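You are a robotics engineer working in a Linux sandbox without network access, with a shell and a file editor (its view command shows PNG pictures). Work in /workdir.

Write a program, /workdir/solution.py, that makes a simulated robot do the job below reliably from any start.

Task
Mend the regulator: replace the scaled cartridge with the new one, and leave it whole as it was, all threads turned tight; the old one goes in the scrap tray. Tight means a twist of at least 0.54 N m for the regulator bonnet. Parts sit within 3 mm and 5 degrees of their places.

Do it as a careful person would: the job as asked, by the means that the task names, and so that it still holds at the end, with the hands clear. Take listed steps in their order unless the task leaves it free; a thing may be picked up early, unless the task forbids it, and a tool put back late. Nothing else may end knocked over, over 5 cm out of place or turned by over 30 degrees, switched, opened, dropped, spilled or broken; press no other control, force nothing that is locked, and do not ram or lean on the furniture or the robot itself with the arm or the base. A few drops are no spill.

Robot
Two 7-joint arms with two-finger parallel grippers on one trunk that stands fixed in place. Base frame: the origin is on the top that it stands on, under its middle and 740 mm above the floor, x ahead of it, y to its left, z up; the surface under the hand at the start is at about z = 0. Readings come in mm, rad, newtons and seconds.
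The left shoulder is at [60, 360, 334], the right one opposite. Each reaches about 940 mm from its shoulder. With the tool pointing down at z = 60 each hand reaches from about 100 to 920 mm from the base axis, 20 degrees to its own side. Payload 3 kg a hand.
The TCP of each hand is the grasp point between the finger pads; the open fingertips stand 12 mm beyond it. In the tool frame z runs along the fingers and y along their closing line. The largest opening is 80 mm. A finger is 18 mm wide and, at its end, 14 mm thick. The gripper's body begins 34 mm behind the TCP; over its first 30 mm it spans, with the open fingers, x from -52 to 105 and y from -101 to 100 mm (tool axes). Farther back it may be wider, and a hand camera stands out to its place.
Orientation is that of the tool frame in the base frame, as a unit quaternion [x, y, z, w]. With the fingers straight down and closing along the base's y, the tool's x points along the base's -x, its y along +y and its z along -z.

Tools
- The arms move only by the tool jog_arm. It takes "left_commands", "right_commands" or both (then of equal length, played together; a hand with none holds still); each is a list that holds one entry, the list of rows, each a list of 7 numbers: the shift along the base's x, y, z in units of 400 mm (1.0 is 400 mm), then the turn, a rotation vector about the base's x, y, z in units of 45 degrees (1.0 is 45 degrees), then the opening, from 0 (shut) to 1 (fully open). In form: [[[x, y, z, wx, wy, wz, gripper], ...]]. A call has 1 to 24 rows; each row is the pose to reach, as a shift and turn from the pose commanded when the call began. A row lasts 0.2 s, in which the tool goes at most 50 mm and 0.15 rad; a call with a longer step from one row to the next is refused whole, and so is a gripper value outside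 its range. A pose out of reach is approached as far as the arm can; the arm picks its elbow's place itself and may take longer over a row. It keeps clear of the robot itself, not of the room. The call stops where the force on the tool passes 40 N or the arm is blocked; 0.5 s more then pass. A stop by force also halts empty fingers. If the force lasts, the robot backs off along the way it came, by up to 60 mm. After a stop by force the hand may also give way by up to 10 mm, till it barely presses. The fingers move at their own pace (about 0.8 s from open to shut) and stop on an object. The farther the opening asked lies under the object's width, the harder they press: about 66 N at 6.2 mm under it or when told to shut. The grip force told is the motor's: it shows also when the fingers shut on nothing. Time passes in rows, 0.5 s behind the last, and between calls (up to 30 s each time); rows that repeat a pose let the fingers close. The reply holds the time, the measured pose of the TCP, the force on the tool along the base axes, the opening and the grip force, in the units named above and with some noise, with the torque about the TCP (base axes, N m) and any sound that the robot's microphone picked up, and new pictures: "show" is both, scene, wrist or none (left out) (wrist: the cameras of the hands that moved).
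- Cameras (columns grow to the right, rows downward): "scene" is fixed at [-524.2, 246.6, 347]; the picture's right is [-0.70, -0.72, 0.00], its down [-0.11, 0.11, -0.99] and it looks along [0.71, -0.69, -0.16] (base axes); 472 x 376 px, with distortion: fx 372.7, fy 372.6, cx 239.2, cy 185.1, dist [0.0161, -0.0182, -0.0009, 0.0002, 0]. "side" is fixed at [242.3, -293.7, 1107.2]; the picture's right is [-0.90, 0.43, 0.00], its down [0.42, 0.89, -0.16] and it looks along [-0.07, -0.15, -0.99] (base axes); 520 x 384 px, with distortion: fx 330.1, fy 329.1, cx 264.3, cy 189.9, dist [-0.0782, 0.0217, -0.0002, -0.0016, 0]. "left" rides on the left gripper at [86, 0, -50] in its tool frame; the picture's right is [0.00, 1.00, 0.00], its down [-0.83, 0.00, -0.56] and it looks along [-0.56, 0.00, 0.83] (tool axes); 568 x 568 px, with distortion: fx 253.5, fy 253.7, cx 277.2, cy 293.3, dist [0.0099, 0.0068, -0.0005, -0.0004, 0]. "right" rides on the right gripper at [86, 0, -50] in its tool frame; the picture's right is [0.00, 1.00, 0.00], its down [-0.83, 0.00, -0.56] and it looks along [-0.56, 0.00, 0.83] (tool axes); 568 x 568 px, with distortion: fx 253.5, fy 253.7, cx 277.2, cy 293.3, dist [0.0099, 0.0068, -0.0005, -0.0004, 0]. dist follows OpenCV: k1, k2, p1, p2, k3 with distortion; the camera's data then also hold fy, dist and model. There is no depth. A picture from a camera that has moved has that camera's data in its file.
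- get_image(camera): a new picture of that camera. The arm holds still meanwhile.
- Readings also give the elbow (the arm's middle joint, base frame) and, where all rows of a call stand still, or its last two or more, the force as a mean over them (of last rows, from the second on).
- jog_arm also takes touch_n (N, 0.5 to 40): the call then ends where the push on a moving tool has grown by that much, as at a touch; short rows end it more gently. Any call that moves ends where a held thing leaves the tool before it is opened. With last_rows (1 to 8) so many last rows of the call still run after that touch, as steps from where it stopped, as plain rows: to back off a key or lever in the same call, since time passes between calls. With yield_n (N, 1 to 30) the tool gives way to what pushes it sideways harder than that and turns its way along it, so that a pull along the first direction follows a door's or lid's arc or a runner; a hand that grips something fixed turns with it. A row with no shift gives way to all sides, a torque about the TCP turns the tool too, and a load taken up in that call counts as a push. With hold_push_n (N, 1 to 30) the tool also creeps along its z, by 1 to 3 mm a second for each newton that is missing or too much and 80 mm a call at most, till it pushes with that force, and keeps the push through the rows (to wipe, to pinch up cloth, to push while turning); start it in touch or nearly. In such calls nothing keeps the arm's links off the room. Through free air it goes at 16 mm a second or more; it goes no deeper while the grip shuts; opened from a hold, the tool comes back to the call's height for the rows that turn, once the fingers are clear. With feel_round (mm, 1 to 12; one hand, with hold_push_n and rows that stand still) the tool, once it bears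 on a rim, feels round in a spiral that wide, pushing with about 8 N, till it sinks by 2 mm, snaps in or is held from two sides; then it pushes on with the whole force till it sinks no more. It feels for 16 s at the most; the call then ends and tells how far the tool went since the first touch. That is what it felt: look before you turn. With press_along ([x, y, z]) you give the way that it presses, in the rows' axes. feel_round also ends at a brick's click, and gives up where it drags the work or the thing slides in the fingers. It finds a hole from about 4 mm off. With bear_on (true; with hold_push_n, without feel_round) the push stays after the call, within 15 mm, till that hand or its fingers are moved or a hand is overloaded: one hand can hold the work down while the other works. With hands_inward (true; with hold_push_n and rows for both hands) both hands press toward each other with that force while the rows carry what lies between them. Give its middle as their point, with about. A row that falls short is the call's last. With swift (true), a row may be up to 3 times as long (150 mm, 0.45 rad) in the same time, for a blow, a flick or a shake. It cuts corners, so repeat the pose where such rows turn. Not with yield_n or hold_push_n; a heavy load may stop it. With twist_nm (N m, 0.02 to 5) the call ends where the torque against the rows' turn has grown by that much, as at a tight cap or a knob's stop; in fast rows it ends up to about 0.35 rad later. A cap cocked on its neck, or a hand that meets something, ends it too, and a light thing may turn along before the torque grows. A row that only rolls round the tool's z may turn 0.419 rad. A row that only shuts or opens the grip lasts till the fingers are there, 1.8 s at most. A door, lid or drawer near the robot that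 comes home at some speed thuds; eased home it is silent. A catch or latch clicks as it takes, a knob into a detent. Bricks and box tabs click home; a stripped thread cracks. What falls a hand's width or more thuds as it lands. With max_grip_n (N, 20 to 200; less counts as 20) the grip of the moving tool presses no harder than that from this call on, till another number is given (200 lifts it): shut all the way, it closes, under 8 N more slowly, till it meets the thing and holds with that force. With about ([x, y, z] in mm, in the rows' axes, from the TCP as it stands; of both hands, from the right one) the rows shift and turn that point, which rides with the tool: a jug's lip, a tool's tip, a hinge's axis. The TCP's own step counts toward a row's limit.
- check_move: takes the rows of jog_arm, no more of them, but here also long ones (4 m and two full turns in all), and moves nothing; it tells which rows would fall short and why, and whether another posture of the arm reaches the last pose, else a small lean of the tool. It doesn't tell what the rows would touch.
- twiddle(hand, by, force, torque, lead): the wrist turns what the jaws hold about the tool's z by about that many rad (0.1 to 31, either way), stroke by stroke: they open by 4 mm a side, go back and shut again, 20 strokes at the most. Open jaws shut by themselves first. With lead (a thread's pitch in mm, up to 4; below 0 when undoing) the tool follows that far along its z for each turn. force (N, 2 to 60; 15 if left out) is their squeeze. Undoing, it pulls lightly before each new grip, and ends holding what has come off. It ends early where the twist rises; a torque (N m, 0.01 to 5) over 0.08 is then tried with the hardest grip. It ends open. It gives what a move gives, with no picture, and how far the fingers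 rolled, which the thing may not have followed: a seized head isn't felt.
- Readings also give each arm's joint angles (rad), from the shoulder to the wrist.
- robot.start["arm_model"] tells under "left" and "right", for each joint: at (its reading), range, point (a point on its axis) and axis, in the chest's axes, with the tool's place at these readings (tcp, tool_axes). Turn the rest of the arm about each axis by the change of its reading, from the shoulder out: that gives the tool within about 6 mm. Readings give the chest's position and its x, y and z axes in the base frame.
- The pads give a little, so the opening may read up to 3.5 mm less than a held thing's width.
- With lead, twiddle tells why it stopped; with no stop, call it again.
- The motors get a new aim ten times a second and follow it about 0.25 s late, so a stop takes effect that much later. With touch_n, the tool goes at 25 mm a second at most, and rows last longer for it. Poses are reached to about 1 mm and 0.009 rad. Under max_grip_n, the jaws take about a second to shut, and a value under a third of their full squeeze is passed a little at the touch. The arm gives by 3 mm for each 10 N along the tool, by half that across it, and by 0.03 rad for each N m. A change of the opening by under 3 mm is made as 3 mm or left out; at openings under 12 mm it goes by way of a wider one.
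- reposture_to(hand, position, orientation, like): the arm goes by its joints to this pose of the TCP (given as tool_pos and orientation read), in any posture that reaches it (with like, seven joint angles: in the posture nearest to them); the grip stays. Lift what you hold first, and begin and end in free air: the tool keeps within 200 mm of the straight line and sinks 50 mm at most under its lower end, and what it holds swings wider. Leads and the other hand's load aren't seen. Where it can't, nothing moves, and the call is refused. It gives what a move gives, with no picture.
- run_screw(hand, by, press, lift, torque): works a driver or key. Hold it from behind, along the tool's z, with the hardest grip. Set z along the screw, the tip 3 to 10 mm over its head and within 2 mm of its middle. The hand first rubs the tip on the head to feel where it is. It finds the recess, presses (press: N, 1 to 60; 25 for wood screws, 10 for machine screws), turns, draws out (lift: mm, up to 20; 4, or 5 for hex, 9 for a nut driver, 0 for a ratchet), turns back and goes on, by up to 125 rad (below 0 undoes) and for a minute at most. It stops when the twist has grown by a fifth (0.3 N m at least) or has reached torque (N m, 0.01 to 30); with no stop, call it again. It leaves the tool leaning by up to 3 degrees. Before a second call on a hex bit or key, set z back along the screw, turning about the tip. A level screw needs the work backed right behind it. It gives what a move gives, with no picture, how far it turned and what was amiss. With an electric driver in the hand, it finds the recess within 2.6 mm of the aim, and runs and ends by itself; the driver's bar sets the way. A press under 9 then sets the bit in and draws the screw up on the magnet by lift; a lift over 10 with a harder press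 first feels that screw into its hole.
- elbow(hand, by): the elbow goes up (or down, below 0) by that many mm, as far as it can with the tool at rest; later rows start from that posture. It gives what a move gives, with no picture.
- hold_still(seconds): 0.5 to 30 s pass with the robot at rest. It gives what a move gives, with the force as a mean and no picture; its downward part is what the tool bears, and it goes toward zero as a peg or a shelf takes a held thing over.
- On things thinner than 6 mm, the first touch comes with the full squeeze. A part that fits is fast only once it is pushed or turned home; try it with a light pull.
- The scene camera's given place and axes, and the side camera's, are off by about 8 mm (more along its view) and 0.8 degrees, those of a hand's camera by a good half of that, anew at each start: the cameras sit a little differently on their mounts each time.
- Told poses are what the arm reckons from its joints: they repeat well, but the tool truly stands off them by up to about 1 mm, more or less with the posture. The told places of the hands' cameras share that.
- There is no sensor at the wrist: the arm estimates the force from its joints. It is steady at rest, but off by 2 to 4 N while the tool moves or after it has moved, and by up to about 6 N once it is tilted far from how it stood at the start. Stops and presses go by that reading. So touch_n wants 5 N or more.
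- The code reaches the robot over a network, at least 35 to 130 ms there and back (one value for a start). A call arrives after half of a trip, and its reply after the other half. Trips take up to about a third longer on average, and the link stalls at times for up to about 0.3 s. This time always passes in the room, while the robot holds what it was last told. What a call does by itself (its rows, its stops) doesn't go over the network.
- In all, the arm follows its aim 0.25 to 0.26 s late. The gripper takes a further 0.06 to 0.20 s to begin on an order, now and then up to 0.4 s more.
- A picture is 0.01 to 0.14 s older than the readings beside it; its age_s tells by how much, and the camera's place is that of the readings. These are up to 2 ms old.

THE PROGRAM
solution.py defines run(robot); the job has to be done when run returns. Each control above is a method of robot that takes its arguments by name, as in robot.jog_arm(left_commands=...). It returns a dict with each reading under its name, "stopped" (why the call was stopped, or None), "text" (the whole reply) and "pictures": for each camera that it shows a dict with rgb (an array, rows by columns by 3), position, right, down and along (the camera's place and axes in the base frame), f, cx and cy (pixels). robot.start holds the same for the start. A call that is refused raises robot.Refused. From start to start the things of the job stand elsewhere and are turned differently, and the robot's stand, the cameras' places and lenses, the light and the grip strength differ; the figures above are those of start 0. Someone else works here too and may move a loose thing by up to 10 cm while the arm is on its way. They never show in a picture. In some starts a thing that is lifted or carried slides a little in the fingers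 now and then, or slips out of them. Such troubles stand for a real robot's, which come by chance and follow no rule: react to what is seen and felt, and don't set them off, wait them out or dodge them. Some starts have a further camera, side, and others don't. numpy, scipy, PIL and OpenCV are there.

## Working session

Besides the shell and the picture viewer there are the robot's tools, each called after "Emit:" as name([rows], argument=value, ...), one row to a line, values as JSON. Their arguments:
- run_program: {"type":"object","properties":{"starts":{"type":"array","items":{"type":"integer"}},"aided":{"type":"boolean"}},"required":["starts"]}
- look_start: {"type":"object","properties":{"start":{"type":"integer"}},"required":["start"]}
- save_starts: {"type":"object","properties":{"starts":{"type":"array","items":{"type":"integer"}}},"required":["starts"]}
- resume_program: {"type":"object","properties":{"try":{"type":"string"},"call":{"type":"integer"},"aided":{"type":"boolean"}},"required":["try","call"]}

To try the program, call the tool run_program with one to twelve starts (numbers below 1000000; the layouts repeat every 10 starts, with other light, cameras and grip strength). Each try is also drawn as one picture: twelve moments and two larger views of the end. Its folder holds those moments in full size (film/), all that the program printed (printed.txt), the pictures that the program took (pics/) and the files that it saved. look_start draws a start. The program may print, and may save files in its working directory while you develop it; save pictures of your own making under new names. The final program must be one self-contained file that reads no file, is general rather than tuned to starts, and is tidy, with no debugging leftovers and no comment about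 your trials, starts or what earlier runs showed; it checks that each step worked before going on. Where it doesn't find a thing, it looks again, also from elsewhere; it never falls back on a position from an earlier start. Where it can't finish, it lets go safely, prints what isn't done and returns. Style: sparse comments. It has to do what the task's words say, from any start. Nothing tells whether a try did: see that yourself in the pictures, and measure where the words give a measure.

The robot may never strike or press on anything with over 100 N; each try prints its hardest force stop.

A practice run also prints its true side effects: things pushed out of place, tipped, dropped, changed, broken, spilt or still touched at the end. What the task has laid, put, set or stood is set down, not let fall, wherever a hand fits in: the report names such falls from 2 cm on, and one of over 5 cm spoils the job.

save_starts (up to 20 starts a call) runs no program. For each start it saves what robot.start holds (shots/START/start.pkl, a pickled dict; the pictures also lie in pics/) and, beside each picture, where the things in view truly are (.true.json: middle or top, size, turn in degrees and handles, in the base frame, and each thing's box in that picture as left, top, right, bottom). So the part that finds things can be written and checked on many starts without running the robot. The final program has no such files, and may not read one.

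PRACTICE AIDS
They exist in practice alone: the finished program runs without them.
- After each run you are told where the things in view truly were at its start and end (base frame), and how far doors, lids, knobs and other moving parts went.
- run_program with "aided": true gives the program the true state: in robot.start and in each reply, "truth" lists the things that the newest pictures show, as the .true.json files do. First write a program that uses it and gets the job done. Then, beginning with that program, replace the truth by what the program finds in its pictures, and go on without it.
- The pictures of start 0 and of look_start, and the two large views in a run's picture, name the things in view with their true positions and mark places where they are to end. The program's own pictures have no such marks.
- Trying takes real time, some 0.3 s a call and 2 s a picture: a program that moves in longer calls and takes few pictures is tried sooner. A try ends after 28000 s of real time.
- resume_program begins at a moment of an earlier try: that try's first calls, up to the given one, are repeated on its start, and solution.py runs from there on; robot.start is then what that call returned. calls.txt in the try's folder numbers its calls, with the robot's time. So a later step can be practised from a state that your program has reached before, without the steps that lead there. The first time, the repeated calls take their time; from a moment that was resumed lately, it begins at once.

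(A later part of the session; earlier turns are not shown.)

```bash
cd /workdir; cat src/d_1view.py src/d_2things.py
```

```text
# Pictures

def ramp(value, zero, one):
    return np.clip((value - zero) / (one - zero), 0, 1).astype(np.float32)


def disc(radius):
    return cv2.getStructuringElement(cv2.MORPH_ELLIPSE, (2 * int(radius) + 1,) * 2)


def mat_tone(tone):
    """The commonest tone among the greenest of a picture."""
    tones = cv2.GaussianBlur(tone, (0, 0), 2)[::4, ::4].reshape(-1, 3)
    tones = tones[tones[:, 2] > min(3.3, np.median(tones[:, 2]) - 0.1)]
    mat = np.median(tones[np.argsort(tones[:, 0] + 0.3 * tones[:, 1])[:len(tones) // 40]], 0)
    for _ in range(6):
        away = norm(tones[:, :2] - mat[:2])
        mat = np.median(tones[away < away.min() + 0.09], 0)
    return mat if mat[0] < 0.02 and mat[1] < -0.05 else np.float32([-0.17, -0.23, 4.7])


class View:
    """A hand camera's picture. Colours are judged against the green mat, which cancels light and colour cast."""

    def __init__(self, picture, hand, hands):
        self.hand, self.rgb = hand, np.asarray(picture['rgb'])
        self.axes = np.array([picture[key] for key in ('right', 'down', 'along')], float)
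        self.focal = np.array([picture['f'], picture.get('fy', picture['f'])])
        self.middle = np.array([picture['cx'], picture['cy']])
        self.lens = np.array(picture.get('dist', np.zeros(5)), float)
        self.tool, self.gap = self.axes.T @ hand.camera_axes, hand.gap
        self.origin = hand.pos + self.tool @ hand.camera_place
        pixels = np.mgrid[1.5:self.rgb.shape[0]:4, 1.5:self.rgb.shape[1]:4][::-1].transpose(1, 2, 0)
        flat = cv2.undistortPoints(((pixels - self.middle) / self.focal).reshape(-1, 1, 2), np.eye(3), self.lens).reshape(pixels.shape)
        self.rays = unit(flat @ self.axes[:2] + self.axes[2])
        self.clear = self.full_size(~self.on_robot(hands) & (flat[..., 1] < 0.7))
        self.scale = self.focal[0] / self.origin[2]
        self.layers = self.tell_colours()

    def closed(self, image, millimetres):
        return cv2.morphologyEx(image, cv2.MORPH_CLOSE, disc(1 + millimetres * self.scale))

    def tell_colours(self):
        red, green, blue = np.moveaxis(np.log(cv2.GaussianBlur(np.float32(self.rgb), (0, 0), 0.7) + 4), 2, 0)
        tone = np.stack([red - green, blue - green, green], 2)
        red, blue, light = np.moveaxis(tone - mat_tone(tone), 2, 0)
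        grey = np.log(cv2.GaussianBlur(self.rgb.mean(2, np.float32), (0, 0), 0.6) + 25)
        fine = (self.closed(grey, 2.5) + self.closed(-grey, 2.5)) / (0.72 + self.scale / 2)
        tinted = np.maximum(ramp(np.hypot(red, blue), 0.07, 0.19), ramp(light, -1.5, -2.0))
        thing = self.closed(np.maximum(tinted, ramp(fine, 0.09, 0.18)), 2.5)
        brass, glare = tinted * ramp(red - blue, 0.35, 0.65), ramp(self.rgb[..., 0], 225, 245)
        brass = np.maximum(brass, glare * cv2.dilate(brass, disc(1 + 7 * self.scale)))
        black, white, bluish = ramp(light, -0.45, -1.0), tinted * (1 - brass) * ramp(light, -0.15, 0.2), ramp(blue - red, 0.2, 0.45)
        return {'thing': thing, 'mat': 1 - thing, 'wiry': self.closed(ramp(fine, 0.07, 0.2), 6), 'black': black, 'lit': 1 - black,
                'white': white, 'dull': 1 - white, 'brass': brass, 'plain': 1 - brass, 'grey': thing * (1 - brass),
                'brown': np.maximum(tinted * ramp(red - blue, 0.13, 0.27), black * (1 - bluish)),
                'motley': self.closed(np.max([bluish, ramp(light, -0.2, -0.7) * tinted, brass], 0), 8)}

    def project(self, points, mount=None):
        """Pixels of points, with the error of the camera's mount taken out."""
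        mount = self.hand.mount if mount is None else mount
        local = ((points - self.origin) @ self.axes.T - mount[:3]) @ Rotation.from_rotvec(mount[3:] / 300).as_matrix()
        x, y = np.clip(np.moveaxis(local[..., :2], -1, 0) / np.maximum(local[..., 2], 1e-3), -1.6, 1.6)
        k1, k2, p1, p2, k3 = self.lens
        r2 = x * x + y * y
        scale = 1 + r2 * (k1 + r2 * (k2 + r2 * k3))
        return np.stack([x * scale + 2 * p1 * x * y + p2 * (r2 + 2 * x * x),
                         y * scale + 2 * p2 * x * y + p1 * (r2 + 2 * y * y)], -1) * self.focal + self.middle

    def full_size(self, mask):
        return cv2.resize(np.float32(mask), self.rgb.shape[1::-1])

    def on_robot(self, hands):
        """Which rays meet the robot itself or what it holds."""
        post = np.linspace((0, 0, 100), (-180, 0, 1000), 30)
        balls = [np.c_[post, np.full(30, 28)], [[0, 0, 30, 58], [25, 0, 95, 42], [-35, 0, 95, 42], [-80, 0, 95, 42]]]
        for hand in hands:
            arm = hand.arm
            balls.append(np.c_[arm.balls(hand.q)[0], arm.radius][~arm.load & ~arm.finger])
            balls.append([[*at(arm.shoulder, 60) - [back, 0, 0], 88] for back in (0, 70)])
            for side in (-1, 1):
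                finger = [(0, side * (hand.gap / 2 + out), z) for out, z in ((6, 4), (8, -9), (14, -22), (20, -34))]
                balls.append(np.c_[hand.pos + finger @ hand.rot.T, [13, 14, 15, 17]])
            if hand.part:
                along = np.linspace(8, hand.part.height - 8, 5)[:, None] - hand.part.hold
                balls.append(np.c_[hand.pos + (hand.grasp.point + along * hand.grasp.axis) @ hand.rot.T, np.full(5, hand.part.radius + 5)])
        balls = np.vstack(balls)
        centres = balls[:, :3] - self.origin
        keep = norm(centres) > balls[:, 3] + 22
        return (self.rays @ centres[keep].T > np.sqrt(norm(centres[keep]) ** 2 - balls[keep, 3] ** 2)).any(2)

    def sample(self, image, pixels):
        """The image at the pixels, which are rows of points; 0 outside it."""
        rows = np.float32(pixels)
        return np.vstack([cv2.remap(image, rows[i:i + 30000], None, cv2.INTER_LINEAR) for i in range(0, len(rows), 30000)])

    def edges(self, points, outward, reach, inner, outer, masked=True):
        """Looks along each outward direction for the step from the inner layer to the outer; gives places, directions and weights."""
        pixels = self.project(points)
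        ways = unit(self.project(points + outward) - pixels)
        steps = np.arange(-reach - 3, reach + 3.1, 0.25)
        lines = pixels[:, None] + steps[:, None] * ways[:, None]
        inside, outside, clear = (np.cumsum(self.sample(image, lines), 1) for image in (self.layers[inner], self.layers[outer], self.clear))
        contrast = (inside[:, 12:-12] - inside[:, :-24]) * (outside[:, 24:] - outside[:, 12:-12]) / 144
        if masked:
            contrast *= clear[:, 24:] - clear[:, :-24] > 23
        best = np.argmax(contrast - 0.1 * abs(steps[12:-12]) / reach, 1)
        return pixels + (steps[12 + best, None] + 0.125) * ways, ways, ramp(contrast.max(1), 0.25, 0.6)

    def pads(self):
        """Points on the edges of the black finger pads, and their outward directions."""
        sides = [((9, 2.5, 9.3), (9, 7.5, 9.3), (0, 0, 1)), ((-9, 2.5, -4.9), (-9, 7.5, -4.9), (0, 0, -1)),
                 ((9, 8.8, -3), (9, 8.8, 8), (0, 1, 0)), ((5, 8.7, -4.9), (-6, 8.7, -4.9), (0, 1, 0)),
                 ((-9, 0.4, -4), (-9, 0.4, -1), (0, -1, 0))]
        points = np.vstack([np.linspace(a, b, 5) for a, b, _ in sides]) + [0, self.gap / 2, 0]
        outward = np.repeat([way for _, _, way in sides], 5, 0)
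        points, outward = (np.vstack([half, half * [1, -1, 1]]) for half in (points, outward))
        return self.origin + (points - self.hand.camera_place) @ self.tool.T, outward @ self.tool.T


def find_mount(views):
    """Sets the error of a hand camera's mount from where the pads stand in its pictures."""
    def likeness(mount):
        return sum(way * view.sample(view.layers['lit'], view.project(points + 2 * way * outward, mount)[None]).sum()
                   for view, (points, outward) in zip(views, rims) for way in (-1, 1))
    rims, hand = [view.pads() for view in views], views[0].hand
    hand.mount = max((np.array([x, y, z, 0, 0, 0.]) for x in range(-16, 17, 2) for y in range(-16, 17, 2) for z in range(-24, 25, 6)), key=likeness)
    for reach in (6, 4, 2):
        found = [view.edges(*rim, reach, 'black', 'lit', False) for view, rim in zip(views, rims)]

        def misses(mount):
            return np.concatenate([weights * np.arcsinh(((view.project(points, mount) - pixels) * ways).sum(1))
                                   for view, (points, _), (pixels, ways, weights) in zip(views, rims, found)])
        hand.mount = least_squares(lambda mount: np.r_[misses(mount) / len(views) ** 0.5, mount / [4, 4, 8, 1.2, 1.2, 1.5]],
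                                   hand.mount, loss='soft_l1').x


# What the things look like. A look gives, for a view and some poses, groups of points with the layer expected there.

def lattice(xs, ys, z):
    return np.array([(x, y, z) for x in xs for y in ys], float)


def border(half_x, half_y, z, count, share=0.9):
    """Points along the sides of a rectangle, and their outward directions."""
    along = np.linspace(-share, share, count)
    sides = [(lattice([way * half_x], along * half_y, z), (way, 0, 0)) for way in (-1, 1)]
    sides += [(lattice(along[::2] * half_x, [way * half_y], z), (0, way, 0)) for way in (-1, 1)]
    return np.vstack([points for points, _ in sides]), np.vstack([np.tile(way, (len(points), 1)) for points, way in sides])


def rigid_look(*groups):
    def look(view, poses):
        return [(layer, points @ spin(poses[:, 2]).transpose(0, 2, 1) + (poses * [1, 1, 0])[:, None]) for layer, points in groups]
    return look


def on_leaflet(points):
    """Points of the leaflet's sloping face, given from its middle, upward and sideways."""
    return points[:, :1] * [0.451, 0, 0.892] + points * [0, 1, 0] + [-29, 0, 132.5]


REGULATOR_LOOK = rigid_look(('brass', np.vstack([lattice([0], (-80, -60, -35, 35, 60, 80), 48), [(0, 0, z) for z in (70, 100, 125)]])),
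                            ('grey', lattice((-34, 34), (-120, -90, -60, 60, 90, 120), 5)), ('mat', border(56, 146, 3, 7)[0]))
TRAY_LOOK = rigid_look(('grey', border(42, 57, 20, 5)[0]), ('thing', lattice((-20, 20), (-30, 0, 30), 4)), ('mat', border(58, 73, 20, 5)[0]))
LEAFLET_LOOK = rigid_look(('white', on_leaflet(border(135, 197, 0, 7)[0])), ('dull', on_leaflet(border(162, 224, 0, 7)[0])),
                          ('mat', lattice([-112], np.linspace(-200, 200, 7), 0)))


def plate_rim(view, pose):
    points, outward = border(45, 130, 5, 40, 0.96)
    points, outward = placed(points, pose), outward @ spin(pose[2]).T
    points[((view.origin - points) * outward).sum(1) > 0, 2] = 0
    return points, outward


def leaflet_rim(view, pose):
    points, outward = border(148.5, 210, 0, 30)
    return placed(on_leaflet(points), pose), (on_leaflet(points + outward) - on_leaflet(points)) @ spin(pose[2]).T


@lru_cache(None)
def silhouettes(part, distance):
    """Points spread evenly over a part's outline, and their outward directions, for each angle between its axis (x) and the line
    of sight (in the plane of x and y); they are counted from its middle."""
    rings = np.vstack([np.linspace(a, b, int(2 * norm(np.subtract(a, b))) + 2) for a, b in zip(part.profile, part.profile[1:])])
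    surface = (rings[:, None, :1] - part.height / 2) * [1, 0, 0] + rings[:, None, 1:] * axis_of(np.arange(120) * TURN / 120, 0)[:, [2, 0, 1]]
    points, outward = [], []
    for angle in np.arange(0, np.pi + 0.01, SIGHT_STEP):
        plane, shade = np.array([axis_of(angle - UPRIGHT, 0), UP]), np.zeros((400, 600), np.uint8)
        flat = 5 * surface @ plane.T / (1 + surface @ axis_of(angle, 0) / distance)[..., None] + (300, 200)
        for ring in np.int32(np.round(flat)):
            cv2.fillConvexPoly(shade, ring, 1)
        shade = cv2.morphologyEx(shade, cv2.MORPH_CLOSE, disc(3))
        contour = max(cv2.findContours(shade, cv2.RETR_EXTERNAL, cv2.CHAIN_APPROX_NONE)[0], key=len)[:, 0]
        picks = np.arange(72) * len(contour) // 72
        points.append(surface.reshape(-1, 3)[cKDTree(flat.reshape(-1, 2)).query(contour[picks])[1]])
        outward.append(unit((np.roll(contour, -8, 0) - np.roll(contour, 8, 0))[picks] @ [[0, 1.0], [-1, 0]]) @ plane)
    return np.array(points), np.array(outward)


def round_rim(part, stance, stride=1):
    """A part's outline as a view sees it, and its outward directions; a pose is that of its held point."""
    def rim(view, poses):
        axis = axis_of(poses[..., 2], stance[0])
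        middle = poses * [1, 1, 0] + stance[1] * UP + (part.height / 2 - part.hold) * axis
        sight = middle - view.origin
        points, outward = silhouettes(part, min((125, 220, 450), key=lambda distance: abs(np.log(distance / norm(sight).mean()))))
        across = unit(np.cross(sight, axis) + 1e-6 * view.axes[0])
        frame = np.stack([axis, np.cross(axis, across), across], -2)
        angle = np.round(np.arccos(np.clip((unit(sight) * axis).sum(-1), -1, 1)) / SIGHT_STEP).astype(int)
        return middle[..., None, :] + points[angle, ::stride] @ frame, outward[angle, ::stride] @ frame
    return rim


def round_look(part, stance):
    rim = round_rim(part, stance, 4)

    def look(view, poses):
        points, outward = rim(view, poses)
        core = (points[:, ::3] + 2 * points.mean(1, keepdims=True)) / 3
        groups = [('unknown', np.hstack([points - 3 * outward, core])), (part.colour, points - 4 * outward), ('ground', points + 4 * outward)]
        if part in (NEW, OLD):
            stem = (poses * [1, 1, 0] + stance[1] * UP)[:, None] + 3 * outward[:, ::5]
            groups.append(('brass' if part is NEW else 'plain', stem))
        return groups
    return look


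def match(views, look, poses):
    """How well the views together agree with a thing at each of the poses, from 0 to 1."""
    hits = seen = 0
    for view in views:
        groups = [(layer, view.project(points)) for layer, points in look(view, poses)]
        clear = [view.sample(view.clear, pixels) for _, pixels in groups]
        hits = hits + np.array([(view.sample(view.layers[layer], pixels) * free).mean(1) for (layer, pixels), free in zip(groups, clear)])
        seen = seen + np.array([free.mean(1) for free in clear])
    return (hits / (seen + 0.15 * np.maximum(1 - seen, 0) + 1e-6)).prod(0) * ramp(seen.mean(0), 0.3, 0.85)


def search(views, look, places, yaws):
    """The best score and pose among these places and yaws."""
    best = 0.0, np.zeros(3)
    for yaw, first in product(yaws, range(0, len(places), 2000)):
        poses = np.insert(np.float64(places[first:first + 2000]), 2, yaw, 1)
        scores = match(views, look, poses)
        best = max(best, (scores.max(), poses[scores.argmax()]), key=lambda found: found[0])
    return best


def grid(centre, reach, step):
    line = np.arange(-reach, reach + 0.1, step)
    return np.stack(np.meshgrid(line + centre[0], line + centre[1], indexing='ij'), -1)


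def trace(views, rim, pose, layers, reaches):
    """Fits a thing's pose to the step between two layers at its rim; also gives the share of the rim that agrees."""
    scale = np.array([1, 1, 50, 1.0])
    start = state = np.r_[pose, 0] * scale
    for reach in reaches:
        pose = (state / scale)[:3]
        rims = [rim(view, pose) for view in views]
        own = [(points - at(pose, 0)) @ spin(pose[2]) for points, _ in rims]
        found = [view.edges(*seen, reach, *layers) for view, seen in zip(views, rims)]
        weights = np.concatenate([weights for _, _, weights in found])

        def misses(state):
            return np.concatenate([((view.project(placed(points, state / scale)) - pixels) * ways).sum(1) + state[3]
                                   for view, points, (pixels, ways, _) in zip(views, own, found)])
        state = least_squares(lambda state: np.r_[weights * np.arcsinh(misses(state) / max(0.7, reach / 4)), (state - start) / [20, 20, 20, 1]],
                              state, loss='soft_l1').x
    return (state / scale)[:3], np.mean(weights * (abs(misses(state)) < 2))


def find_part(views, part, stances, places, yaws):
    """The best score and Place for a part, with its held point over one of these places."""
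    best = 0.0, None
    near = [cv2.dilate(view.layers['unknown'] * view.clear, disc(1 + 22 * view.scale)) for view in views]
    for stance in stances:
        upright, points = stance[0] == UPRIGHT, np.insert(places, 2, stance[1], 1)[:, None]
        likely = places[np.max([view.sample(image, view.project(points))[:, 0] for view, image in zip(views, near)], 0) > 0.7]
        look = round_look(part, stance)
        score, pose = search(views, look, likely, [0] if upright else yaws)
        if score > 0.15:
            score, pose = search(views, look, grid(pose, 4, 1).reshape(-1, 2), [0] if upright else pose[2] + np.linspace(-0.2, 0.2, 7))
        if score > best[0]:
            best = score, Place(pose[:2], pose[2], *stance)
    return best
```

```bash
cd /workdir; cat src/d_3bench.py; cat dev/hooks.py dev/drop.py dev/log.sh
```

```text
class Bench:
    """What is known of the bench and the things on it. places holds the loose parts, also those in the regulator."""
    CELL = 8

    def __init__(self, hands):
        self.fixed = {'stand': stand_shape([hand.arm for hand in hands])}
        self.cells = grid((200, 0), 1000, self.CELL)
        self.bare, self.seen = np.zeros((2, 2, *self.cells.shape[:2]), bool)
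        self.clutter = np.zeros_like(self.bare[0])
        self.regulator = self.tray = self.leaflet = self.top = None
        self.places, self.stack, self.missing = {}, set(), {}

    @property
    def shapes(self):
        shapes = {**self.fixed, **{part.name: part_shape(part, place) for part, place in self.places.items()}}
        if self.regulator is not None:
            shapes['regulator'] = union(regulator_shape(self.regulator), *(shapes.pop(part.name) for part in self.stack))
            shapes['walls'] = walls_shape(self.regulator)
        if self.tray is not None:
            shapes['tray'] = tray_shape(self.tray)
        if self.leaflet is not None:
            shapes['leaflet'] = leaflet_shape(self.leaflet)
        return shapes

    def apart(self, places, but=(), z=15):
        """How far places on the bench are from the known things."""
        return union(*(shape for name, shape in self.shapes.items() if name not in but))(np.insert(places, 2, z, -1))

    def in_sight(self, origin, places):
        way = np.linspace(np.insert(places, 2, 20, -1), origin, 40)[5:]
        return self.apart(way[..., :2], [part.name for part in self.places], way[..., 2]).min(0) > 8

    def inside(self, mask):
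        """How deep each cell lies in a mask."""
        return np.minimum(cv2.distanceTransform(np.uint8(mask), cv2.DIST_L2, 3), len(mask)) * self.CELL

    def lookup(self, table, places):
        cell = np.clip(np.round((places[..., :2] - self.cells[0, 0]) / self.CELL).astype(int), 0, len(table) - 1)
        return table[cell[..., 0], cell[..., 1]]

    def put(self, part, place):
        self.take(part)
        self.places[part] = place

    def seat(self, part, foot):
        self.put(part, Place(self.regulator[:2], 0.0, UPRIGHT, foot + part.hold))
        self.stack.add(part)

    def take(self, part):
        self.places.pop(part, None)
        self.missing.pop(part, None)
        self.stack.discard(part)

    def foot(self, part):
        return self.places[part].z - part.hold if part in self.stack else np.inf

    def lose(self, part, xy, stray=20):
        """A part that may have strayed onto the regulator counts as standing high on it."""
        self.take(part)
        if norm(xy - self.regulator[:2]) < stray:
            self.seat(part, part.seat + 30)
        self.missing[part] = xy

    def carve(self, views):
        """Notes where the views show that there is nothing on the mat, and nothing a little above it."""
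        for view, (level, z) in product(views, enumerate((0, 22))):
            pixels = view.project(np.insert(self.cells, 2, z, 2))
            self.bare[level] |= view.sample(cv2.erode(view.layers['mat'] * view.clear, disc(1)), pixels) > 0.6
            self.seen[level] |= view.sample(view.clear, pixels) > 0.5
        self.clutter = binary_opening(self.clutter & ~self.bare.all(0), np.ones((2, 2)))
        side = self.inside(~self.clutter) - self.inside(self.clutter) + self.CELL * (self.clutter - 0.5)
        self.fixed['clutter'] = lambda p: prism(self.lookup(side, p), p[..., 2] - 28)

    def read(self, views):
        """Maps the bare mat and looks for the large things; True if all of them are found."""
        self.regulator = self.tray = self.leaflet = None
        self.carve(views)
        _, labels, stats, _ = cv2.connectedComponentsWithStats(cv2.morphologyEx(np.uint8(self.bare[0]), cv2.MORPH_OPEN, disc(2)))
        areas = stats[1:, cv2.CC_STAT_AREA]
        if not len(areas):
            return False
        mat = np.uint8(np.isin(labels, 1 + np.nonzero(areas > 0.15 * areas.max())[0]))
        self.top = cv2.fillConvexPoly(np.zeros_like(mat), cv2.convexHull(cv2.findNonZero(mat)), 1) > 0
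        depth = self.inside(self.top & ~self.bare[0]) * self.seen[0]

        def find(look, deep, yaws, least):
            score, pose = search(views, look, self.cells[(depth > deep) & (self.apart(self.cells, ['walls']) > 30)], yaws)
            near = grid(pose, 8, 4).reshape(-1, 2)
            return search(views, look, near, pose[2] + np.linspace(-0.1, 0.1, 5))[1] if score > least else None
        self.regulator = find(REGULATOR_LOOK, 25, np.arange(24) * np.pi / 24 - np.pi / 2, 0.36)
        self.leaflet = find(LEAFLET_LOOK, 50, np.arange(48) * TURN / 48, 0.25)
        if self.leaflet is not None:
            self.leaflet = trace(views, leaflet_rim, self.leaflet, ('white', 'mat'), (12, 6, 4))[0]
            if self.regulator is not None and (self.leaflet - self.regulator)[:2] @ axis_of(self.regulator[2], 0)[:2] < 0:
                self.regulator[2] += np.pi
        self.tray = find(TRAY_LOOK, 25, np.arange(12) * np.pi / 12, 0.55)
        return all(pose is not None for pose in (self.regulator, self.tray, self.leaflet))

    def note_clutter(self, views):
        """Whatever else these views show on the mat counts as a low obstacle."""
        unknown = (self.inside(self.top) > 30) & (self.apart(self.cells) > 20) & (norm(self.cells - self.places[NEW].xy) > 60)
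        cells = self.cells[unknown]
        for view in views:
            shown = view.sample(view.clear, view.project(np.insert(cells, 2, 0, 1))[:, None])[:, 0] > 0.5
            self.clutter[unknown] |= shown & self.in_sight(view.origin, cells)
        self.carve(views)

    def see_regulator(self, views):
        """Places the regulator more closely by its base plate."""
        places = grid(self.regulator, 16, 2).reshape(-1, 2)
        _, pose = search(views, REGULATOR_LOOK, places, self.regulator[2] + np.linspace(-0.1, 0.1, 5))
        pose, share = trace(views, plate_rim, pose, ('grey', 'mat'), (14, 8, 4, 3))
        if share < 0.15 or norm(pose[:2] - self.regulator[:2]) > 25:
            raise Trouble('the regulator is not seen clearly')
        self.move_regulator(pose)

    def move_regulator(self, pose):
        self.regulator = pose
        for part in self.stack:
            self.places[part] = self.places[part]._replace(xy=pose[:2])

    def see_tray(self, view):
        places = grid(self.tray, 132, 4).reshape(-1, 2)
        score, pose = search([view], TRAY_LOOK, places, self.tray[2] + np.linspace(-0.75, 0.75, 13))
        if score < 0.3:
            raise Trouble('the scrap tray is not where it was')
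        self.tray = pose

    def explain(self, view, part):
        """Tells in a view the things that are unknown, or may be the part, from the ground on which it may show."""
        heights = np.r_[0:80:10, 80:min(280, view.origin[2] - 30):25][:, None, None, None]
        points = view.origin + view.rays * (heights - view.origin[2]) / np.minimum(view.rays[..., 2:], -0.05)
        met = {name: np.array([shape(level) < 2 for level in points]) for name, shape in self.shapes.items() if name != part.name}
        off = ~self.lookup(self.top, points[0])
        covered = view.full_size(np.any(list(met.values()), (0, 1)) | off)
        hidden = view.full_size(np.any([hits[4 if name == 'leaflet' else 1:].any(0) for name, hits in met.items()], 0) | off)
        view.clear = np.minimum(view.clear, 1 - view.full_size(np.any([hits[6:] for hits in met.values()], (0, 1))))
        unknown = np.maximum(view.closed(view.layers['thing'], 9) * (1 - covered), view.layers[part.colour] * (1 - hidden))
        view.layers['unknown'] = cv2.morphologyEx(unknown, cv2.MORPH_OPEN, disc(0.5 + 4.5 * view.scale))
        view.layers['ground'] = np.maximum(view.layers['mat'], 0.7 * np.maximum(hidden, covered * (1 - unknown)))

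    def seek(self, part, views, near, reach, stances, yaws=ANY_YAW, shunned=()):
        """The best score and Place for a part within reach of a place; it may also be on the regulator's plate or in the tray."""
        for view in views:
            self.explain(view, part)
        places = grid(near, reach, 4).reshape(-1, 2)
        places = places[self.lookup(self.top, places)]
        places = places[(self.apart(places, [part.name]) > -8) & np.all([norm(places - xy) > 40 for xy in shunned], 0)]
        floor = RAISED * (union(regulator_shape(self.regulator), tray_shape(self.tray))(np.insert(places, 2, 2, 1)) < 0)
        return max((find_part(views, part, [(rise, z + level) for rise, z in stances], places[floor == level], yaws)
                    for level in np.unique(floor)), key=lambda found: found[0], default=(0.0, None))

    def identify(self, part, views, near):
        """The score, Place and kind of what looks like a part; it may be another one that has been knocked there."""
        score, place = self.seek(part, views, near, 80, part.stances)
        found = [(score, place, part)]
        for other, was in self.places.items():
            if place and other not in self.stack and other.radius >= part.radius:
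                stayed, _ = self.seek(other, views, was.xy, 8, other.stances)
                score, there = self.seek(other, views, place.xy, 56, other.stances)
                if score > max(stayed, 0.5) and norm(middle_of(other, there) - middle_of(part, place)) < 30:
                    found.append((score - 0.1, there, other))
        return max(found, key=lambda entry: entry[0])

    def is_bare(self, view, xy):
        pixels = view.project(np.insert(grid(xy, 40, 5), 2, 0, -1))
        return (view.sample(view.layers['thing'] * view.clear, pixels) > 0.95).mean() < 0.12

    def spots(self, hands):
        """Places to park a part, those first that have the most free room round them for these hands."""
        shapes = self.shapes
        cells = self.cells[::2, ::2][((self.inside(self.bare.all(0)) > 60) & (self.apart(self.cells) > 60))[::2, ::2]]
        tall = union(*(shapes[name] for name in ('stand', 'walls', 'leaflet') if name in shapes))
        ease = [tall(np.insert(cells, 2, 150, 1)) - 110, self.apart(cells) - 10, self.lookup(self.inside(self.top), cells)]
        for hand in hands:
            reach = norm(cells - hand.arm.shoulder[:2])
            ease += [reach - 260, 800 - reach]
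        return cells[np.argsort(norm(cells - self.regulator[:2]) / 10 - np.minimum(np.min(ease, 0), 115))]

# ---------------- development hooks ----------------
import pickle as _pk, time as _tm, traceback as _tb, inspect as _in
np.set_printoptions(precision=2, suppress=True, linewidth=220)
SEEN = {}
_LOG = open('log.txt', 'w', buffering=1)
_print = print
EVENTS = []
def log(*a): _print(*a, file=_LOG)
def event(*a): log('!!', *a); EVENTS.append(' '.join(map(str, a))[:170])
def print(*a): event('PRINT', *a)
class Spy:
    def __init__(s, robot):
        s._r = robot; s.start = robot.start; s.Refused = robot.Refused; s.n = 0; s.k = 0; s.last = dict(robot.start); s.t0 = _tm.process_time(); s.held = {}
        s.see(robot.start)
        _pk.dump(robot.start, open('p00.pkl', 'wb'))
    def see(s, r):
        t = r.get('truth') or []
        for x in (t['things'] if isinstance(t, dict) else t):
            if x['name'] == 'scrap tray' and 'top' not in x: continue
            old = SEEN.get(x['name']); c = np.array(x.get('centre', x.get('top')))
            near = min(norm(c - s.last[h+'_tool_pos']) for h in ('left', 'right'))
            if old and near > 45 and x['name'] not in s.held and norm(c - old.get('centre', old.get('top'))) > 3 and old.get('near', 99) > 45:
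                event(s.n, 'MOVED', x['name'], old.get('centre', old.get('top')), c, x.get('tilt'))
            SEEN[x['name']] = {**x, 'near': near, 'n': s.n}
    def __getattr__(s, name):
        def f(**kw):
            s.n += 1
            who = '>'.join(fr.function for fr in reversed(_in.stack(0)[1:10]) if fr.function not in ('call', 'jog', 'run', 'shift', 'toward', '<module>', 'f', '_run', 'main', 'step', 'attempt', '<genexpr>', '<lambda>', '_run_code', '_run_module_as_main', 'set_opening', 'look', 'look_round'))
            cpu = _tm.process_time() - s.t0
            try: r = getattr(s._r, name)(**kw)
            except Exception as e:
                s.n -= 1; s.t0 = _tm.process_time()
                event(s.n, who[-30:], 'REFUSED', e); log('    ', kw.get('hand'), s.last.get(kw.get('hand', '')+'_joint angles'), np.round(kw.get('like', []), 3).tolist()); raise
            s.t0 = _tm.process_time()
            if name == 'get_image':
                s.k += 1; s.see(r)
                _pk.dump({'pic': r['pictures'][kw['camera']], 'cam': kw['camera'], 'read': {k: v for k, v in s.last.items() if k not in ('pictures', 'truth')}, 'truth': r.get('truth'), 'seen': SEEN, 'who': who}, open('p%02d.pkl' % s.k, 'wb'))
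                log(s.n, who[-40:], 'PIC p%02d' % s.k, 'cpu%.1f' % cpu if cpu > 1 else ''); return r
            s.last.update(r); s.see(r)
            h = kw.get('hand') or ('left' if 'left_commands' in kw else 'right')
            R = Rotation.from_quat(r[h+'_orientation']).as_matrix()
            extra = [x for x in r['text'].split('\n') if x and not x.startswith(('head ', 'left_', 'right_', 'chest', 'clock', 'left joints', 'right joints', 'stops so far', 'stopped', 'head pan'))]
            dev = 'dev %.2f' % abs(np.array(r[h+'_joint angles']) - kw['like']).max() if 'like' in kw else ''
            held, now = '', {}
            if r[h+'_finger_force'] > 10:
                for k, t in SEEN.items():
                    if 'centre' in t and ('cartridge' in k or 'regulator' in k) and t['n'] == s.n:
                        d = np.array(t['centre']) - r[h+'_tool_pos']
                        if norm(d) < 36 and abs(t['size'][0] - {0: 40, 1: 24, 2: 54}[int(np.searchsorted([20, 29], r[h+'_finger_gap']))]) < 3:
                            held += '[%s %s t%s]' % (k[-6:], np.round(d @ R, 0), t.get('tilt')); now[k] = d @ R
                            if k in s.held and norm(now[k] - s.held[k]) > 2.2 and 'screw' not in who: event(s.n, who[-25:], 'SLID', k, s.held[k], now[k], 't', t.get('tilt'))
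            s.held = now
            stop = str(r['stopped'] or '')
            if stop and 'as much as was asked' not in stop and 'by the amount asked' not in stop: event(s.n, who[-25:], stop[:130])
            if extra: event(s.n, who[-25:], extra)
            log(s.n, who[-40:], h[0], 't%.0f' % r['clock'], 'cpu%.1f' % cpu if cpu > 1 else '', r[h+'_tool_pos'], 'y%.1f' % np.degrees(np.arctan2(-R[0,1], R[1,1])), 'F', r[h+'_force'], 'T', r[h+'_ft_torque'][2], 'g', r[h+'_finger_gap'], dev, held, 'STOP' if stop else '')
            return r
        return f
_init = Trouble.__init__
def _ti(s, *a): _init(s, *a); event(SPY[0].n, 'TROUBLE', a[0]) if not isinstance(s, Refusal) else None
Trouble.__init__ = _ti
def _wrap(obj, name, fmt):
    f = getattr(obj, name) if not isinstance(obj, dict) else obj[name]
    def g(*a, **k):
        r = f(*a, **k); log('   #', name, *fmt(r, *a)); return r
    setattr(obj, name, g) if not isinstance(obj, dict) else obj.__setitem__(name, g)
def _tr(part):
    t = [v for k, v in SEEN.items() if part.name.replace('old', 'scaled') in k]
    return ('true', t[0].get('centre'), t[0].get('tilt'), t[0].get('yaw')) if t else ()
_wrap(globals(), 'find_part', lambda r, v, part, *a: (part.name, '%.2f' % r[0], r[1] and np.r_[r[1].xy, r[1].yaw, r[1].rise], *_tr(part)))
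_wrap(globals(), 'trace', lambda r, *a: (r[0], '%.2f' % r[1]))
_wrap(Job, 'station', lambda r, s, hand, pos, *a: (hand.name[0], pos, 'yaw %.2f lean %.2f sweep %.1f room %.0f' % r[2:]))
_wrap(Bench, 'read', lambda r, s, *a: (r, s.regulator, s.tray, s.leaflet))
_wrap(Bench, 'see_tray', lambda r, s, *a: (r, s.tray))
SPY = []
_run = run
def run(robot):
    SPY.append(Spy(robot))
    try: _run(SPY[0]); event('END t%.0f calls %d cpu %.0f' % (SPY[0].last['clock'], SPY[0].n, _tm.process_time()))
    except Exception as e: log(_tb.format_exc()); event('EXC', repr(e), [f.name for f in _tb.extract_tb(e.__traceback__)][-5:])
    for e in EVENTS[-6:]: _print(e)

# ---------------- practice only: lets go of each carried part once ----------------
_DONE = set(); _RNG = []; WHICH = globals().get('WHICH', ('take_bonnet_off', 'take_spring_out', 'scrap_old', 'fit_new', 'fit_spring', 'screw_on'))
def _step_name():
    names = [f.function for f in _in.stack(0)]
    return next((n for n in ('take_bonnet_off', 'take_spring_out', 'scrap_old', 'fit_new', 'screw_on', 'fit_spring') if n in names), None)
def _maybe(hand, way, chance):
    if not _RNG: _RNG.append(np.random.default_rng(int(np.asarray(hand.robot.start['pictures']['left']['rgb'], int).sum())))
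    name = _step_name()
    if hand.part and name in WHICH and name not in _DONE and _RNG[0].random() < chance:
        _DONE.add(name); event(SPY[0].n, 'INJECT', hand.part.name, hand.pos)
        way = np.array(way, float); n = 4; wait = _RNG[0].integers(0, 3)
        rows = [[*map(float, way * (k + 1) / n / 400), 0, 0, 0, 0 if k < wait else (hand.gap + 9) / 80] for k in range(n)]
        r = hand.robot.jog_arm(**{hand.name + '_commands': [rows]}); hand.readings.update(r); hand.aim, hand.aim_rot = hand.pos, hand.rot
        hand.robot.hold_still(seconds=2)
        hand.set_opening(0)
_hstep = Hand.step
def _hs(hand, planner, q):
    way = hand.arm.pose(q)[0] - hand.pos
    _maybe(hand, unit(way) * min(norm(way), 110), 0.5)
    return _hstep(hand, planner, q)
Hand.step = _hs
_jrise = Job.rise
def _jr(job, hand):
    if hand.part and hand.pos[2] < 140:
        hand.go(at(hand.aim, 140), hand.aim_rot, within=5)
        _maybe(hand, (0, 0, 70), 0.3)
    return _jrise(job, hand)
Job.rise = _jr
_jfind = Job.find
def _jf(job, part, near):
    try: _jfind(job, part, near)
    finally:
        p = job.bench.places.get(part); t = [v for k, v in SEEN.items() if part.name.replace('old', 'scaled') in k and 'spanner' not in k][0]
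        event(SPY[0].n, 'FIND', part.name, p and np.round(at(p.xy, p.z) + (part.height / 2 - part.hold) * axis_of(p.yaw, p.rise)), p and '%.1f' % p.rise, 'true', t['centre'], t['tilt'], 'n', t['n'], 'rel', np.round((t['centre'] - at(job.bench.regulator, 0)) @ spin(job.bench.regulator[2])))
Job.find = _jf
#!/bin/bash
sed -E 's/ +/ /g; s/, /,/g' /workdir/runs/$1*/log.txt | awk -v a=${2:-0} -v b=${3:-9999} '{if ($1+0>0) n=$1+0} n>=a && n<=b' | cut -c1-${4:-190}
```

```bash
cd /workdir; sed -n 1,330p src/e_job.py
```

```text
# The job

# How a part is taken: at which height of it, at what width, with what opening, with what turn of the hand from its axis and with
# what lean; width and turn may be left open. final is the lean at which it is then put in its place, None if it cannot be. Once
# it is held: its held point and its axis in the tool frame, and its Place with the yaw counted from the hand's.
Grasp = namedtuple('Grasp', 'hold width opening turn lean final point axis stance', defaults=(None,) * 3)


def straight(part, lean=0.0):
    return Grasp(part.hold, part.width, part.width + PLAY, None, lean, lean)


def loose(part, hold, opening, turn, lean):
    """A grasp that is only good for carrying; a part that lies askew turns in the fingers."""
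    return Grasp(hold, None, opening, turn, lean, lean if part is OLD else None)


def span(part, hold, turn):
    """How wide a lying part is between the fingers."""
    heights = np.linspace(0, part.height, 50)
    points = (heights - hold + 1j * np.outer(np.linspace(-1, 1, 15), np.interp(heights, *zip(*part.profile)))) * np.exp(1j * turn)
    return 2 * abs(points.imag[abs(points.real) < 11]).max()


def grasps(part, place):
    """A lying part is taken so that the hand can stand it up, if there is room for that."""
    if place.rise == UPRIGHT:
        askew = place.z - part.hold > part.seat + 4
        return [straight(part, lean) for lean in (0.0, 0.25, -0.35, 0.45, 0.7)] + [loose(part, part.height - 14, 80, None, 0.0)] * int(askew)
    tip = UPRIGHT - place.rise
    erecting = [straight(part, lean)._replace(turn=turn, final=lean + (tip if turn else -tip))
                for turn, lean in ((np.pi, -0.3), (0, 0.7), (0, 0.5), (np.pi, 0.0), (0, 0.0))]
    holds = [*product(part.waists, (0, 0.4, -0.4)), *product([part.height / 2], (UPRIGHT, 1.2, -1.2, 0.8, -0.8))]
    carrying = [loose(part, hold, min(span(part, hold, turn) + 14, 80), turn + flip, lean)
                for lean in sorted(np.arange(-6, 11) / 10, key=abs) for hold, turn in holds for flip in (0, np.pi) if span(part, hold, turn) < 72]
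    return carrying if part is OLD else erecting + carrying


def tip_depth(lean):
    return FINGERTIP * np.cos(lean) + 9 * abs(np.sin(lean))


def grip_point(part, place, grasp):
    """The TCP for a grasp. A leaning fingertip is kept off the part's shoulder and off the bench; a loose grasp is a shallow one."""
    along = grasp.hold - part.hold or max(tip_depth(grasp.final or 0) - FINGERTIP, 0)
    point = at(place.xy, place.z) + along * axis_of(place.yaw, place.rise)
    if grasp.turn is not None and not grasp.width:
        point -= (4 + 7 * np.sin(grasp.turn) ** 2) * down(place.yaw + grasp.turn, grasp.lean)[:, 2]
    return at(point, max(point[2], place.z - stance_of(part, place)[1] + tip_depth(grasp.lean) + 2))


class Job:
    def __init__(self, robot):
        self.robot = robot
        readings = dict(robot.start)
        self.hands = [Hand(robot, name, readings) for name in ('right', 'left')]
        self.views = [View(robot.start['pictures'][hand.name], hand, self.hands) for hand in self.hands]
        self.bench = Bench(self.hands)
        self.main = self.strokes = None
        self.scrapped, self.slack = False, 0
        self.tried_spots, self.tried_grasps = [], []

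    # Getting about

    def other(self, hand):
        return self.hands[hand is self.hands[0]]

    def planner(self, hand, opening=None):
        """A planner for the arm as things are, or for a later opening and with the other arm at rest."""
        other = self.other(hand)
        posture = other.q if opening is None or other.resting else other.rest
        return Planner(hand.arm, self.bench.shapes, (other.arm, posture), opening or hand.gap, bool(hand.part), self.slack)

    def station(self, hand, position, touch, yaw=None, lean=0.0, sweep=0.0, near=None, opening=58):
        return self.planner(hand, opening).station(hand.q if near is None else near, position, touch, yaw, lean, sweep)

    def best_station(self, hand, positions, touch, lean, near=None):
        stations = []
        for position in positions:
            stations.append(self.station(hand, position, touch, lean=lean, near=near))
            if stations[-1].room > 25:
                break
        return max(stations, key=lambda station: station.room)

    def choose_rest(self, hand):
        planner, regulator = self.planner(hand), self.bench.regulator[:2]
        places = [at(hand.arm.shoulder, 440) + 390 * axis_of(angle * np.sign(hand.arm.shoulder[1]), 0) for angle in (1.0, 0.6, 0.2, -0.2)]
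        stations = [planner.station(hand.q, place, None) for place in places]
        hand.rest = max(stations, key=lambda station: min(station.room, 35) + min(norm(station.xy - regulator), 600) / 20).q

    def choose_main(self):
        """The arm and the stroke that turn the bonnet best."""
        position = at(self.bench.regulator, BONNET.seat + BONNET.hold)
        for sweep, needed in ((2.6, 25), (1.8, 20), (1.2, 14), (0.8, 3)):
            options = [(self.station(hand, position, ['regulator'], sweep=sweep), hand) for hand in self.hands]
            strokes, main = max(options, key=lambda option: min(option[0].room, 45))
            if strokes.room >= needed:
                return strokes, main
        raise Trouble('neither arm can turn the bonnet')

    def retire(self, hand):
        if not hand.resting:
            hand.travel(self.planner(hand), hand.rest)

    def visit(self, hand, station):
        if station.room < 3:
            raise Trouble('a place is out of the clear reach of the arm')
        self.retire(self.other(hand))
        hand.travel(self.planner(hand), station.q)
        hand.perch = hand.q

    def descend(self, hand, position, orientation, touch):
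        way = [(between, orientation) for between in np.linspace(hand.pos, position, 5)]
        if self.planner(hand).follow(hand.q, way, touch)[0][0] < 0:
            raise Trouble('the way down is not clear')
        hand.go(position, orientation, within=0.6, touch=13)

    def rise(self, hand):
        """Straight up, or by the joints where the arm is too cramped for that."""
        try:
            if hand.pos[2] < HOVER - 5:
                hand.go(at(hand.aim, HOVER), hand.aim_rot, within=5)
        except Cramped:
            hand.travel(self.planner(hand), hand.perch)

    # Looking

    def look(self, hand):
        return View(self.robot.get_image(camera=hand.name)['pictures'][hand.name], hand, self.hands)

    def look_round(self, centres, close=False):
        """Views from above at these places, from one side after another; close views have nothing in their way."""
        for centre, yaw in product(centres, (0, UPRIGHT, -UPRIGHT, np.pi)):
            for height, hand in product((250, 400) if close else (400,), sorted(self.hands, key=lambda hand: norm(hand.pos[:2] - centre))):
                position = at(centre, height) - (height - 140) / 2 * axis_of(yaw, 0)
                if not close or self.bench.in_sight(position + down(yaw) @ hand.camera_place, centre):
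                    station = self.station(hand, position, None, yaw)
                    if station.room > 20:
                        self.visit(hand, station)
                        yield self.look(hand)
                        break

    def survey(self):
        bench = self.bench
        for hand, way in zip(self.hands, (1, -1)):
            if hand.rest is None:
                hand.rest = hand.q
                hand.go(at(hand.pos - [np.clip(hand.pos[0] - 420, 0, 60), 0, 0], 440), hand.rot)
                for _ in range(2):
                    hand.shift((0, 0, 0), way * UPRIGHT * UP, turn_step=0.3)
                    self.views.append(self.look(hand))
                hand.rest = hand.q
            find_mount([view for view in self.views if view.hand is hand and view.gap > 70])
        more = self.look_round([(280, 0), (280, -280), (280, 280)])
        while not bench.read(self.views):
            view = next(more, None)
            if view is None:
                break
            self.views.append(view)
        if bench.regulator is None or bench.tray is None:
            raise Trouble('the regulator or the scrap tray is not to be seen')
        for part in (OLD, SPRING, BONNET):
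            bench.seat(part, part.seat)
        score, place = max((bench.seek(NEW, [view], bench.regulator, 800, NEW.stances[:1]) for view in self.views), key=lambda found: found[0])
        if score > 0.45:
            bench.put(NEW, place)
        else:
            self.find(NEW, bench.regulator[:2])
        bench.note_clutter(self.views)
        self.views.clear()
        for hand in self.hands:
            self.choose_rest(hand)

    def find(self, part, near):
        """Looks over the bench until it is sure of a part, or else takes the likeliest; two closer views tell how it lies."""
        bench, examined, found = self.bench, [], []
        for view in self.look_round([near + (0, side) for side in (0, -300, 300)]):
            score, glimpse = bench.seek(part, [view], near, 800, part.stances, shunned=examined)
            if score < 0.25:
                continue
            views = list(islice(self.look_round([glimpse.xy], close=True), 2)) or [view]
            bench.carve([view] + views)
            score, place, seen = bench.identify(part, views, glimpse.xy)
            if seen is not part:
                bench.put(seen, place)
                continue
            examined.append(glimpse.xy)
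            if score > 0.33:
                found.append((score - 0.1 * len(self.tried_at(part, place.xy)), place))
                if found[-1][0] > 0.55:
                    break
        if not found:
            raise Trouble(f'the {part.name} is not to be seen', 6)
        bench.put(part, max(found, key=lambda entry: entry[0])[1])

    def probe(self, part, press=False):
        """Feels with shut fingers whether and how high a part stands in the regulator, and may press it home."""
        hand, top = self.main, at(self.bench.regulator, part.seat + part.height + FINGERTIP)
        station = self.station(hand, top, ['regulator'])
        hand.set_opening(0)
        self.visit(hand, station)
        orientation = down(station.yaw)
        self.descend(hand, top + 42 * UP, orientation, ['regulator'])
        if hand.feel(top - 8 * UP, orientation, step=1.2, expected=top[2]):
            if press:
                hand.go(hand.pos + 2 * UP, orientation)
                hand.feel(top - 17 * UP, orientation, FIRM, 1.0, top[2])
            self.bench.seat(part, part.seat + max(hand.pos[2] - top[2], 0))
        else:
            self.bench.take(part)
            self.bench.missing[part] = top[:2]
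        self.rise(hand)

    def recall(self, part):
        """Finds a part that went missing. An old cartridge that was lost by the tray and is not on the bench lies in the tray."""
        bench = self.bench
        if part in bench.missing and part in bench.stack:
            self.probe(part)
        if part in bench.missing:
            try:
                self.find(part, bench.missing[part])
            except Trouble:
                if part is not OLD or norm(bench.missing[part] - bench.tray[:2]) > STRAY:
                    raise
                self.scrapped = True

    def check_place(self, part, views, within):
        """Updates a part's place from the latest view; it has to be about where it was thought to be."""
        bench = self.bench
        was = bench.places[part]
        score, place = bench.seek(part, views[-1:], was.xy, 136, [stance_of(part, was)], was.yaw + np.linspace(-0.75, 0.75, 7))
        still = place and norm(place.xy - was.xy) < within and abs(wrap(place.yaw - was.yaw)) < 0.3
        if score < (0.2 if still else 0.33 if was.rise == UPRIGHT else 0.6):
            bench.lose(part, was.xy)
            raise Trouble(f'the {part.name} is not where it was')
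        pose, _ = trace(views if still else views[-1:], round_rim(part, place[2:]), np.r_[place.xy, place.yaw], ('thing', 'mat'), (5, 3, 2))
        bench.put(part, place._replace(xy=pose[:2], yaw=0.0 if place.rise == UPRIGHT else pose[2]))
        if not still:
            raise Trouble(f'the {part.name} has been moved')

    # Picking up and setting down

    def approach(self, hand, part, station, grasp):
        """Brings the open fingers round a part, on the bench or in the regulator."""
        bench, inside = self.bench, part in self.bench.stack

        def pose(above):
            place = bench.places[part]
            yaw = station.yaw if grasp.turn is None else place.yaw + grasp.turn
            top = part.height - part.hold if place.rise == UPRIGHT else part.radius
            return grip_point(part, place, grasp) + (above + top if above else 0) * UP, down(yaw, grasp.lean)
        hand.open(grasp.opening)
        self.visit(hand, station)
        if not inside:
            views = [self.look(hand)]
            self.check_place(part, views, 15)
            self.descend(hand, *pose(38), [part.name])
            self.check_place(part, views + [self.look(hand)], 8)
        self.descend(hand, *pose(20), ['regulator' if inside else part.name])
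        position, orientation = pose(0)
        if hand.feel(position, orientation, 8):
            if hand.pos[2] > position[2] + 6:
                hand.lost = part
                raise Trouble(f'the fingers met something over the {part.name}')
            hand.go(at(position, hand.pos[2] + 1), orientation)

    def hold(self, hand, part, grasp):
        """Notes how the fingers hold a part, which now goes with the hand."""
        place = self.bench.places[part]
        point, axis = np.array([at(place.xy, place.z) - hand.pos, axis_of(place.yaw, place.rise)]) @ hand.rot
        point[1] = (part.hold - grasp.hold) * axis[1]
        hand.grasp = grasp._replace(point=point, axis=axis, stance=place._replace(yaw=place.yaw - hand.yaw, z=stance_of(part, place)[1]))
        self.bench.take(part)

    def pick(self, hand, part, station, grasp):
        self.approach(hand, part, station, grasp)
        hand.grip(part, grasp.width)
        inside = part in self.bench.stack
        self.hold(hand, part, grasp)
        if inside and hand.shift(40 * UP, step=2.5):
            hand.lost = part
            hand.release()
            raise Trouble(f'the {part.name} does not come out')
        self.rise(hand)

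    def tried_at(self, part, xy):
        return [grasp for was, there, grasp in self.tried_grasps if was is part and norm(there - xy) < 20]

    def ranked_grasps(self, part, touch):
        """The grasps that leave the hand room, each with the most that it may be worth and what speaks against it."""
        place = self.bench.places[part]
        tried, ranked = self.tried_at(part, place.xy), []
        for grasp in grasps(part, place):
            room, handicap = 20, 8 * (grasp.final is None) + sum(5 * (grasp[:3] == other[:3]) + 7 * (grasp == other) for other in tried)
            if grasp.turn is not None:
                pose = grip_point(part, place, grasp), down(place.yaw + grasp.turn, grasp.lean)
                room = min(self.planner(self.main, grasp.opening).hand_room(*pose, touch), room)
                handicap += 5 * abs(np.sin(2 * grasp.turn))
            if room >= 3:
                ranked.append((room - handicap, handicap, grasp))
        return sorted(ranked, key=lambda entry: -entry[0])

    def ranked_pushes(self, part):
        """Straight strokes of the shut fingers that move a part toward the open, as start, end, yaw and lean."""
        bench, place = self.bench, self.bench.places[part]
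        planner, ranked = self.planner(self.main, 1), []
        for way in axis_of(np.arange(16) * TURN / 16, 0):
            behind, ahead = (middle_of(part, place) + np.outer(np.arange(0, 81, 4), side * way) for side in (-1, 1))
            stroke = np.array([behind[np.argmax(part_shape(part, place)(behind) > 20)], ahead[10]])
            free = np.minimum(bench.apart(ahead[:, :2], [part.name], 25), bench.lookup(bench.inside(bench.top), ahead) - 60)
            if free.min() > min(free[0] - 4, 30):
                for yaw, lean in product(np.arange(16) * TURN / 16, (0.0, 0.25, -0.25, 0.5, -0.5, 0.75, 1.0)):
                    start, end = stroke + (tip_depth(lean) + part.radius / 4 - 3) * UP
                    room = min(planner.hand_room(start, down(yaw, lean), []), planner.hand_room(end, down(yaw, lean), [part.name]))
                    if room >= 3:
                        ranked.append((min(room, 15) + min(free[-1], 90) / 5 + RANDOM.uniform(0, 8), start, end, yaw, lean))
        return [entry[1:] for entry in sorted(ranked, key=lambda entry: -entry[0])]

    def nudge(self, part):
        for (start, end, yaw, lean), hand in product(self.ranked_pushes(part)[:50], self.hands):
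            station, orientation = self.station(hand, start, [], yaw, lean, opening=1), down(yaw, lean)
            way = [(between, orientation) for between in np.linspace([at(start, HOVER), start, end], [start, end, at(end, HOVER)], 4, axis=1).reshape(-1, 3)]
            if station.room >= 3 and min(self.planner(hand, 1).follow(station.q, way, [part.name])[:2]) >= 3:
                hand.set_opening(0)
                self.visit(hand, station)
                hand.lost = part
                self.tried_grasps.append((part, self.bench.places[part].xy, ()))
                self.descend(hand, start, orientation, [])
```

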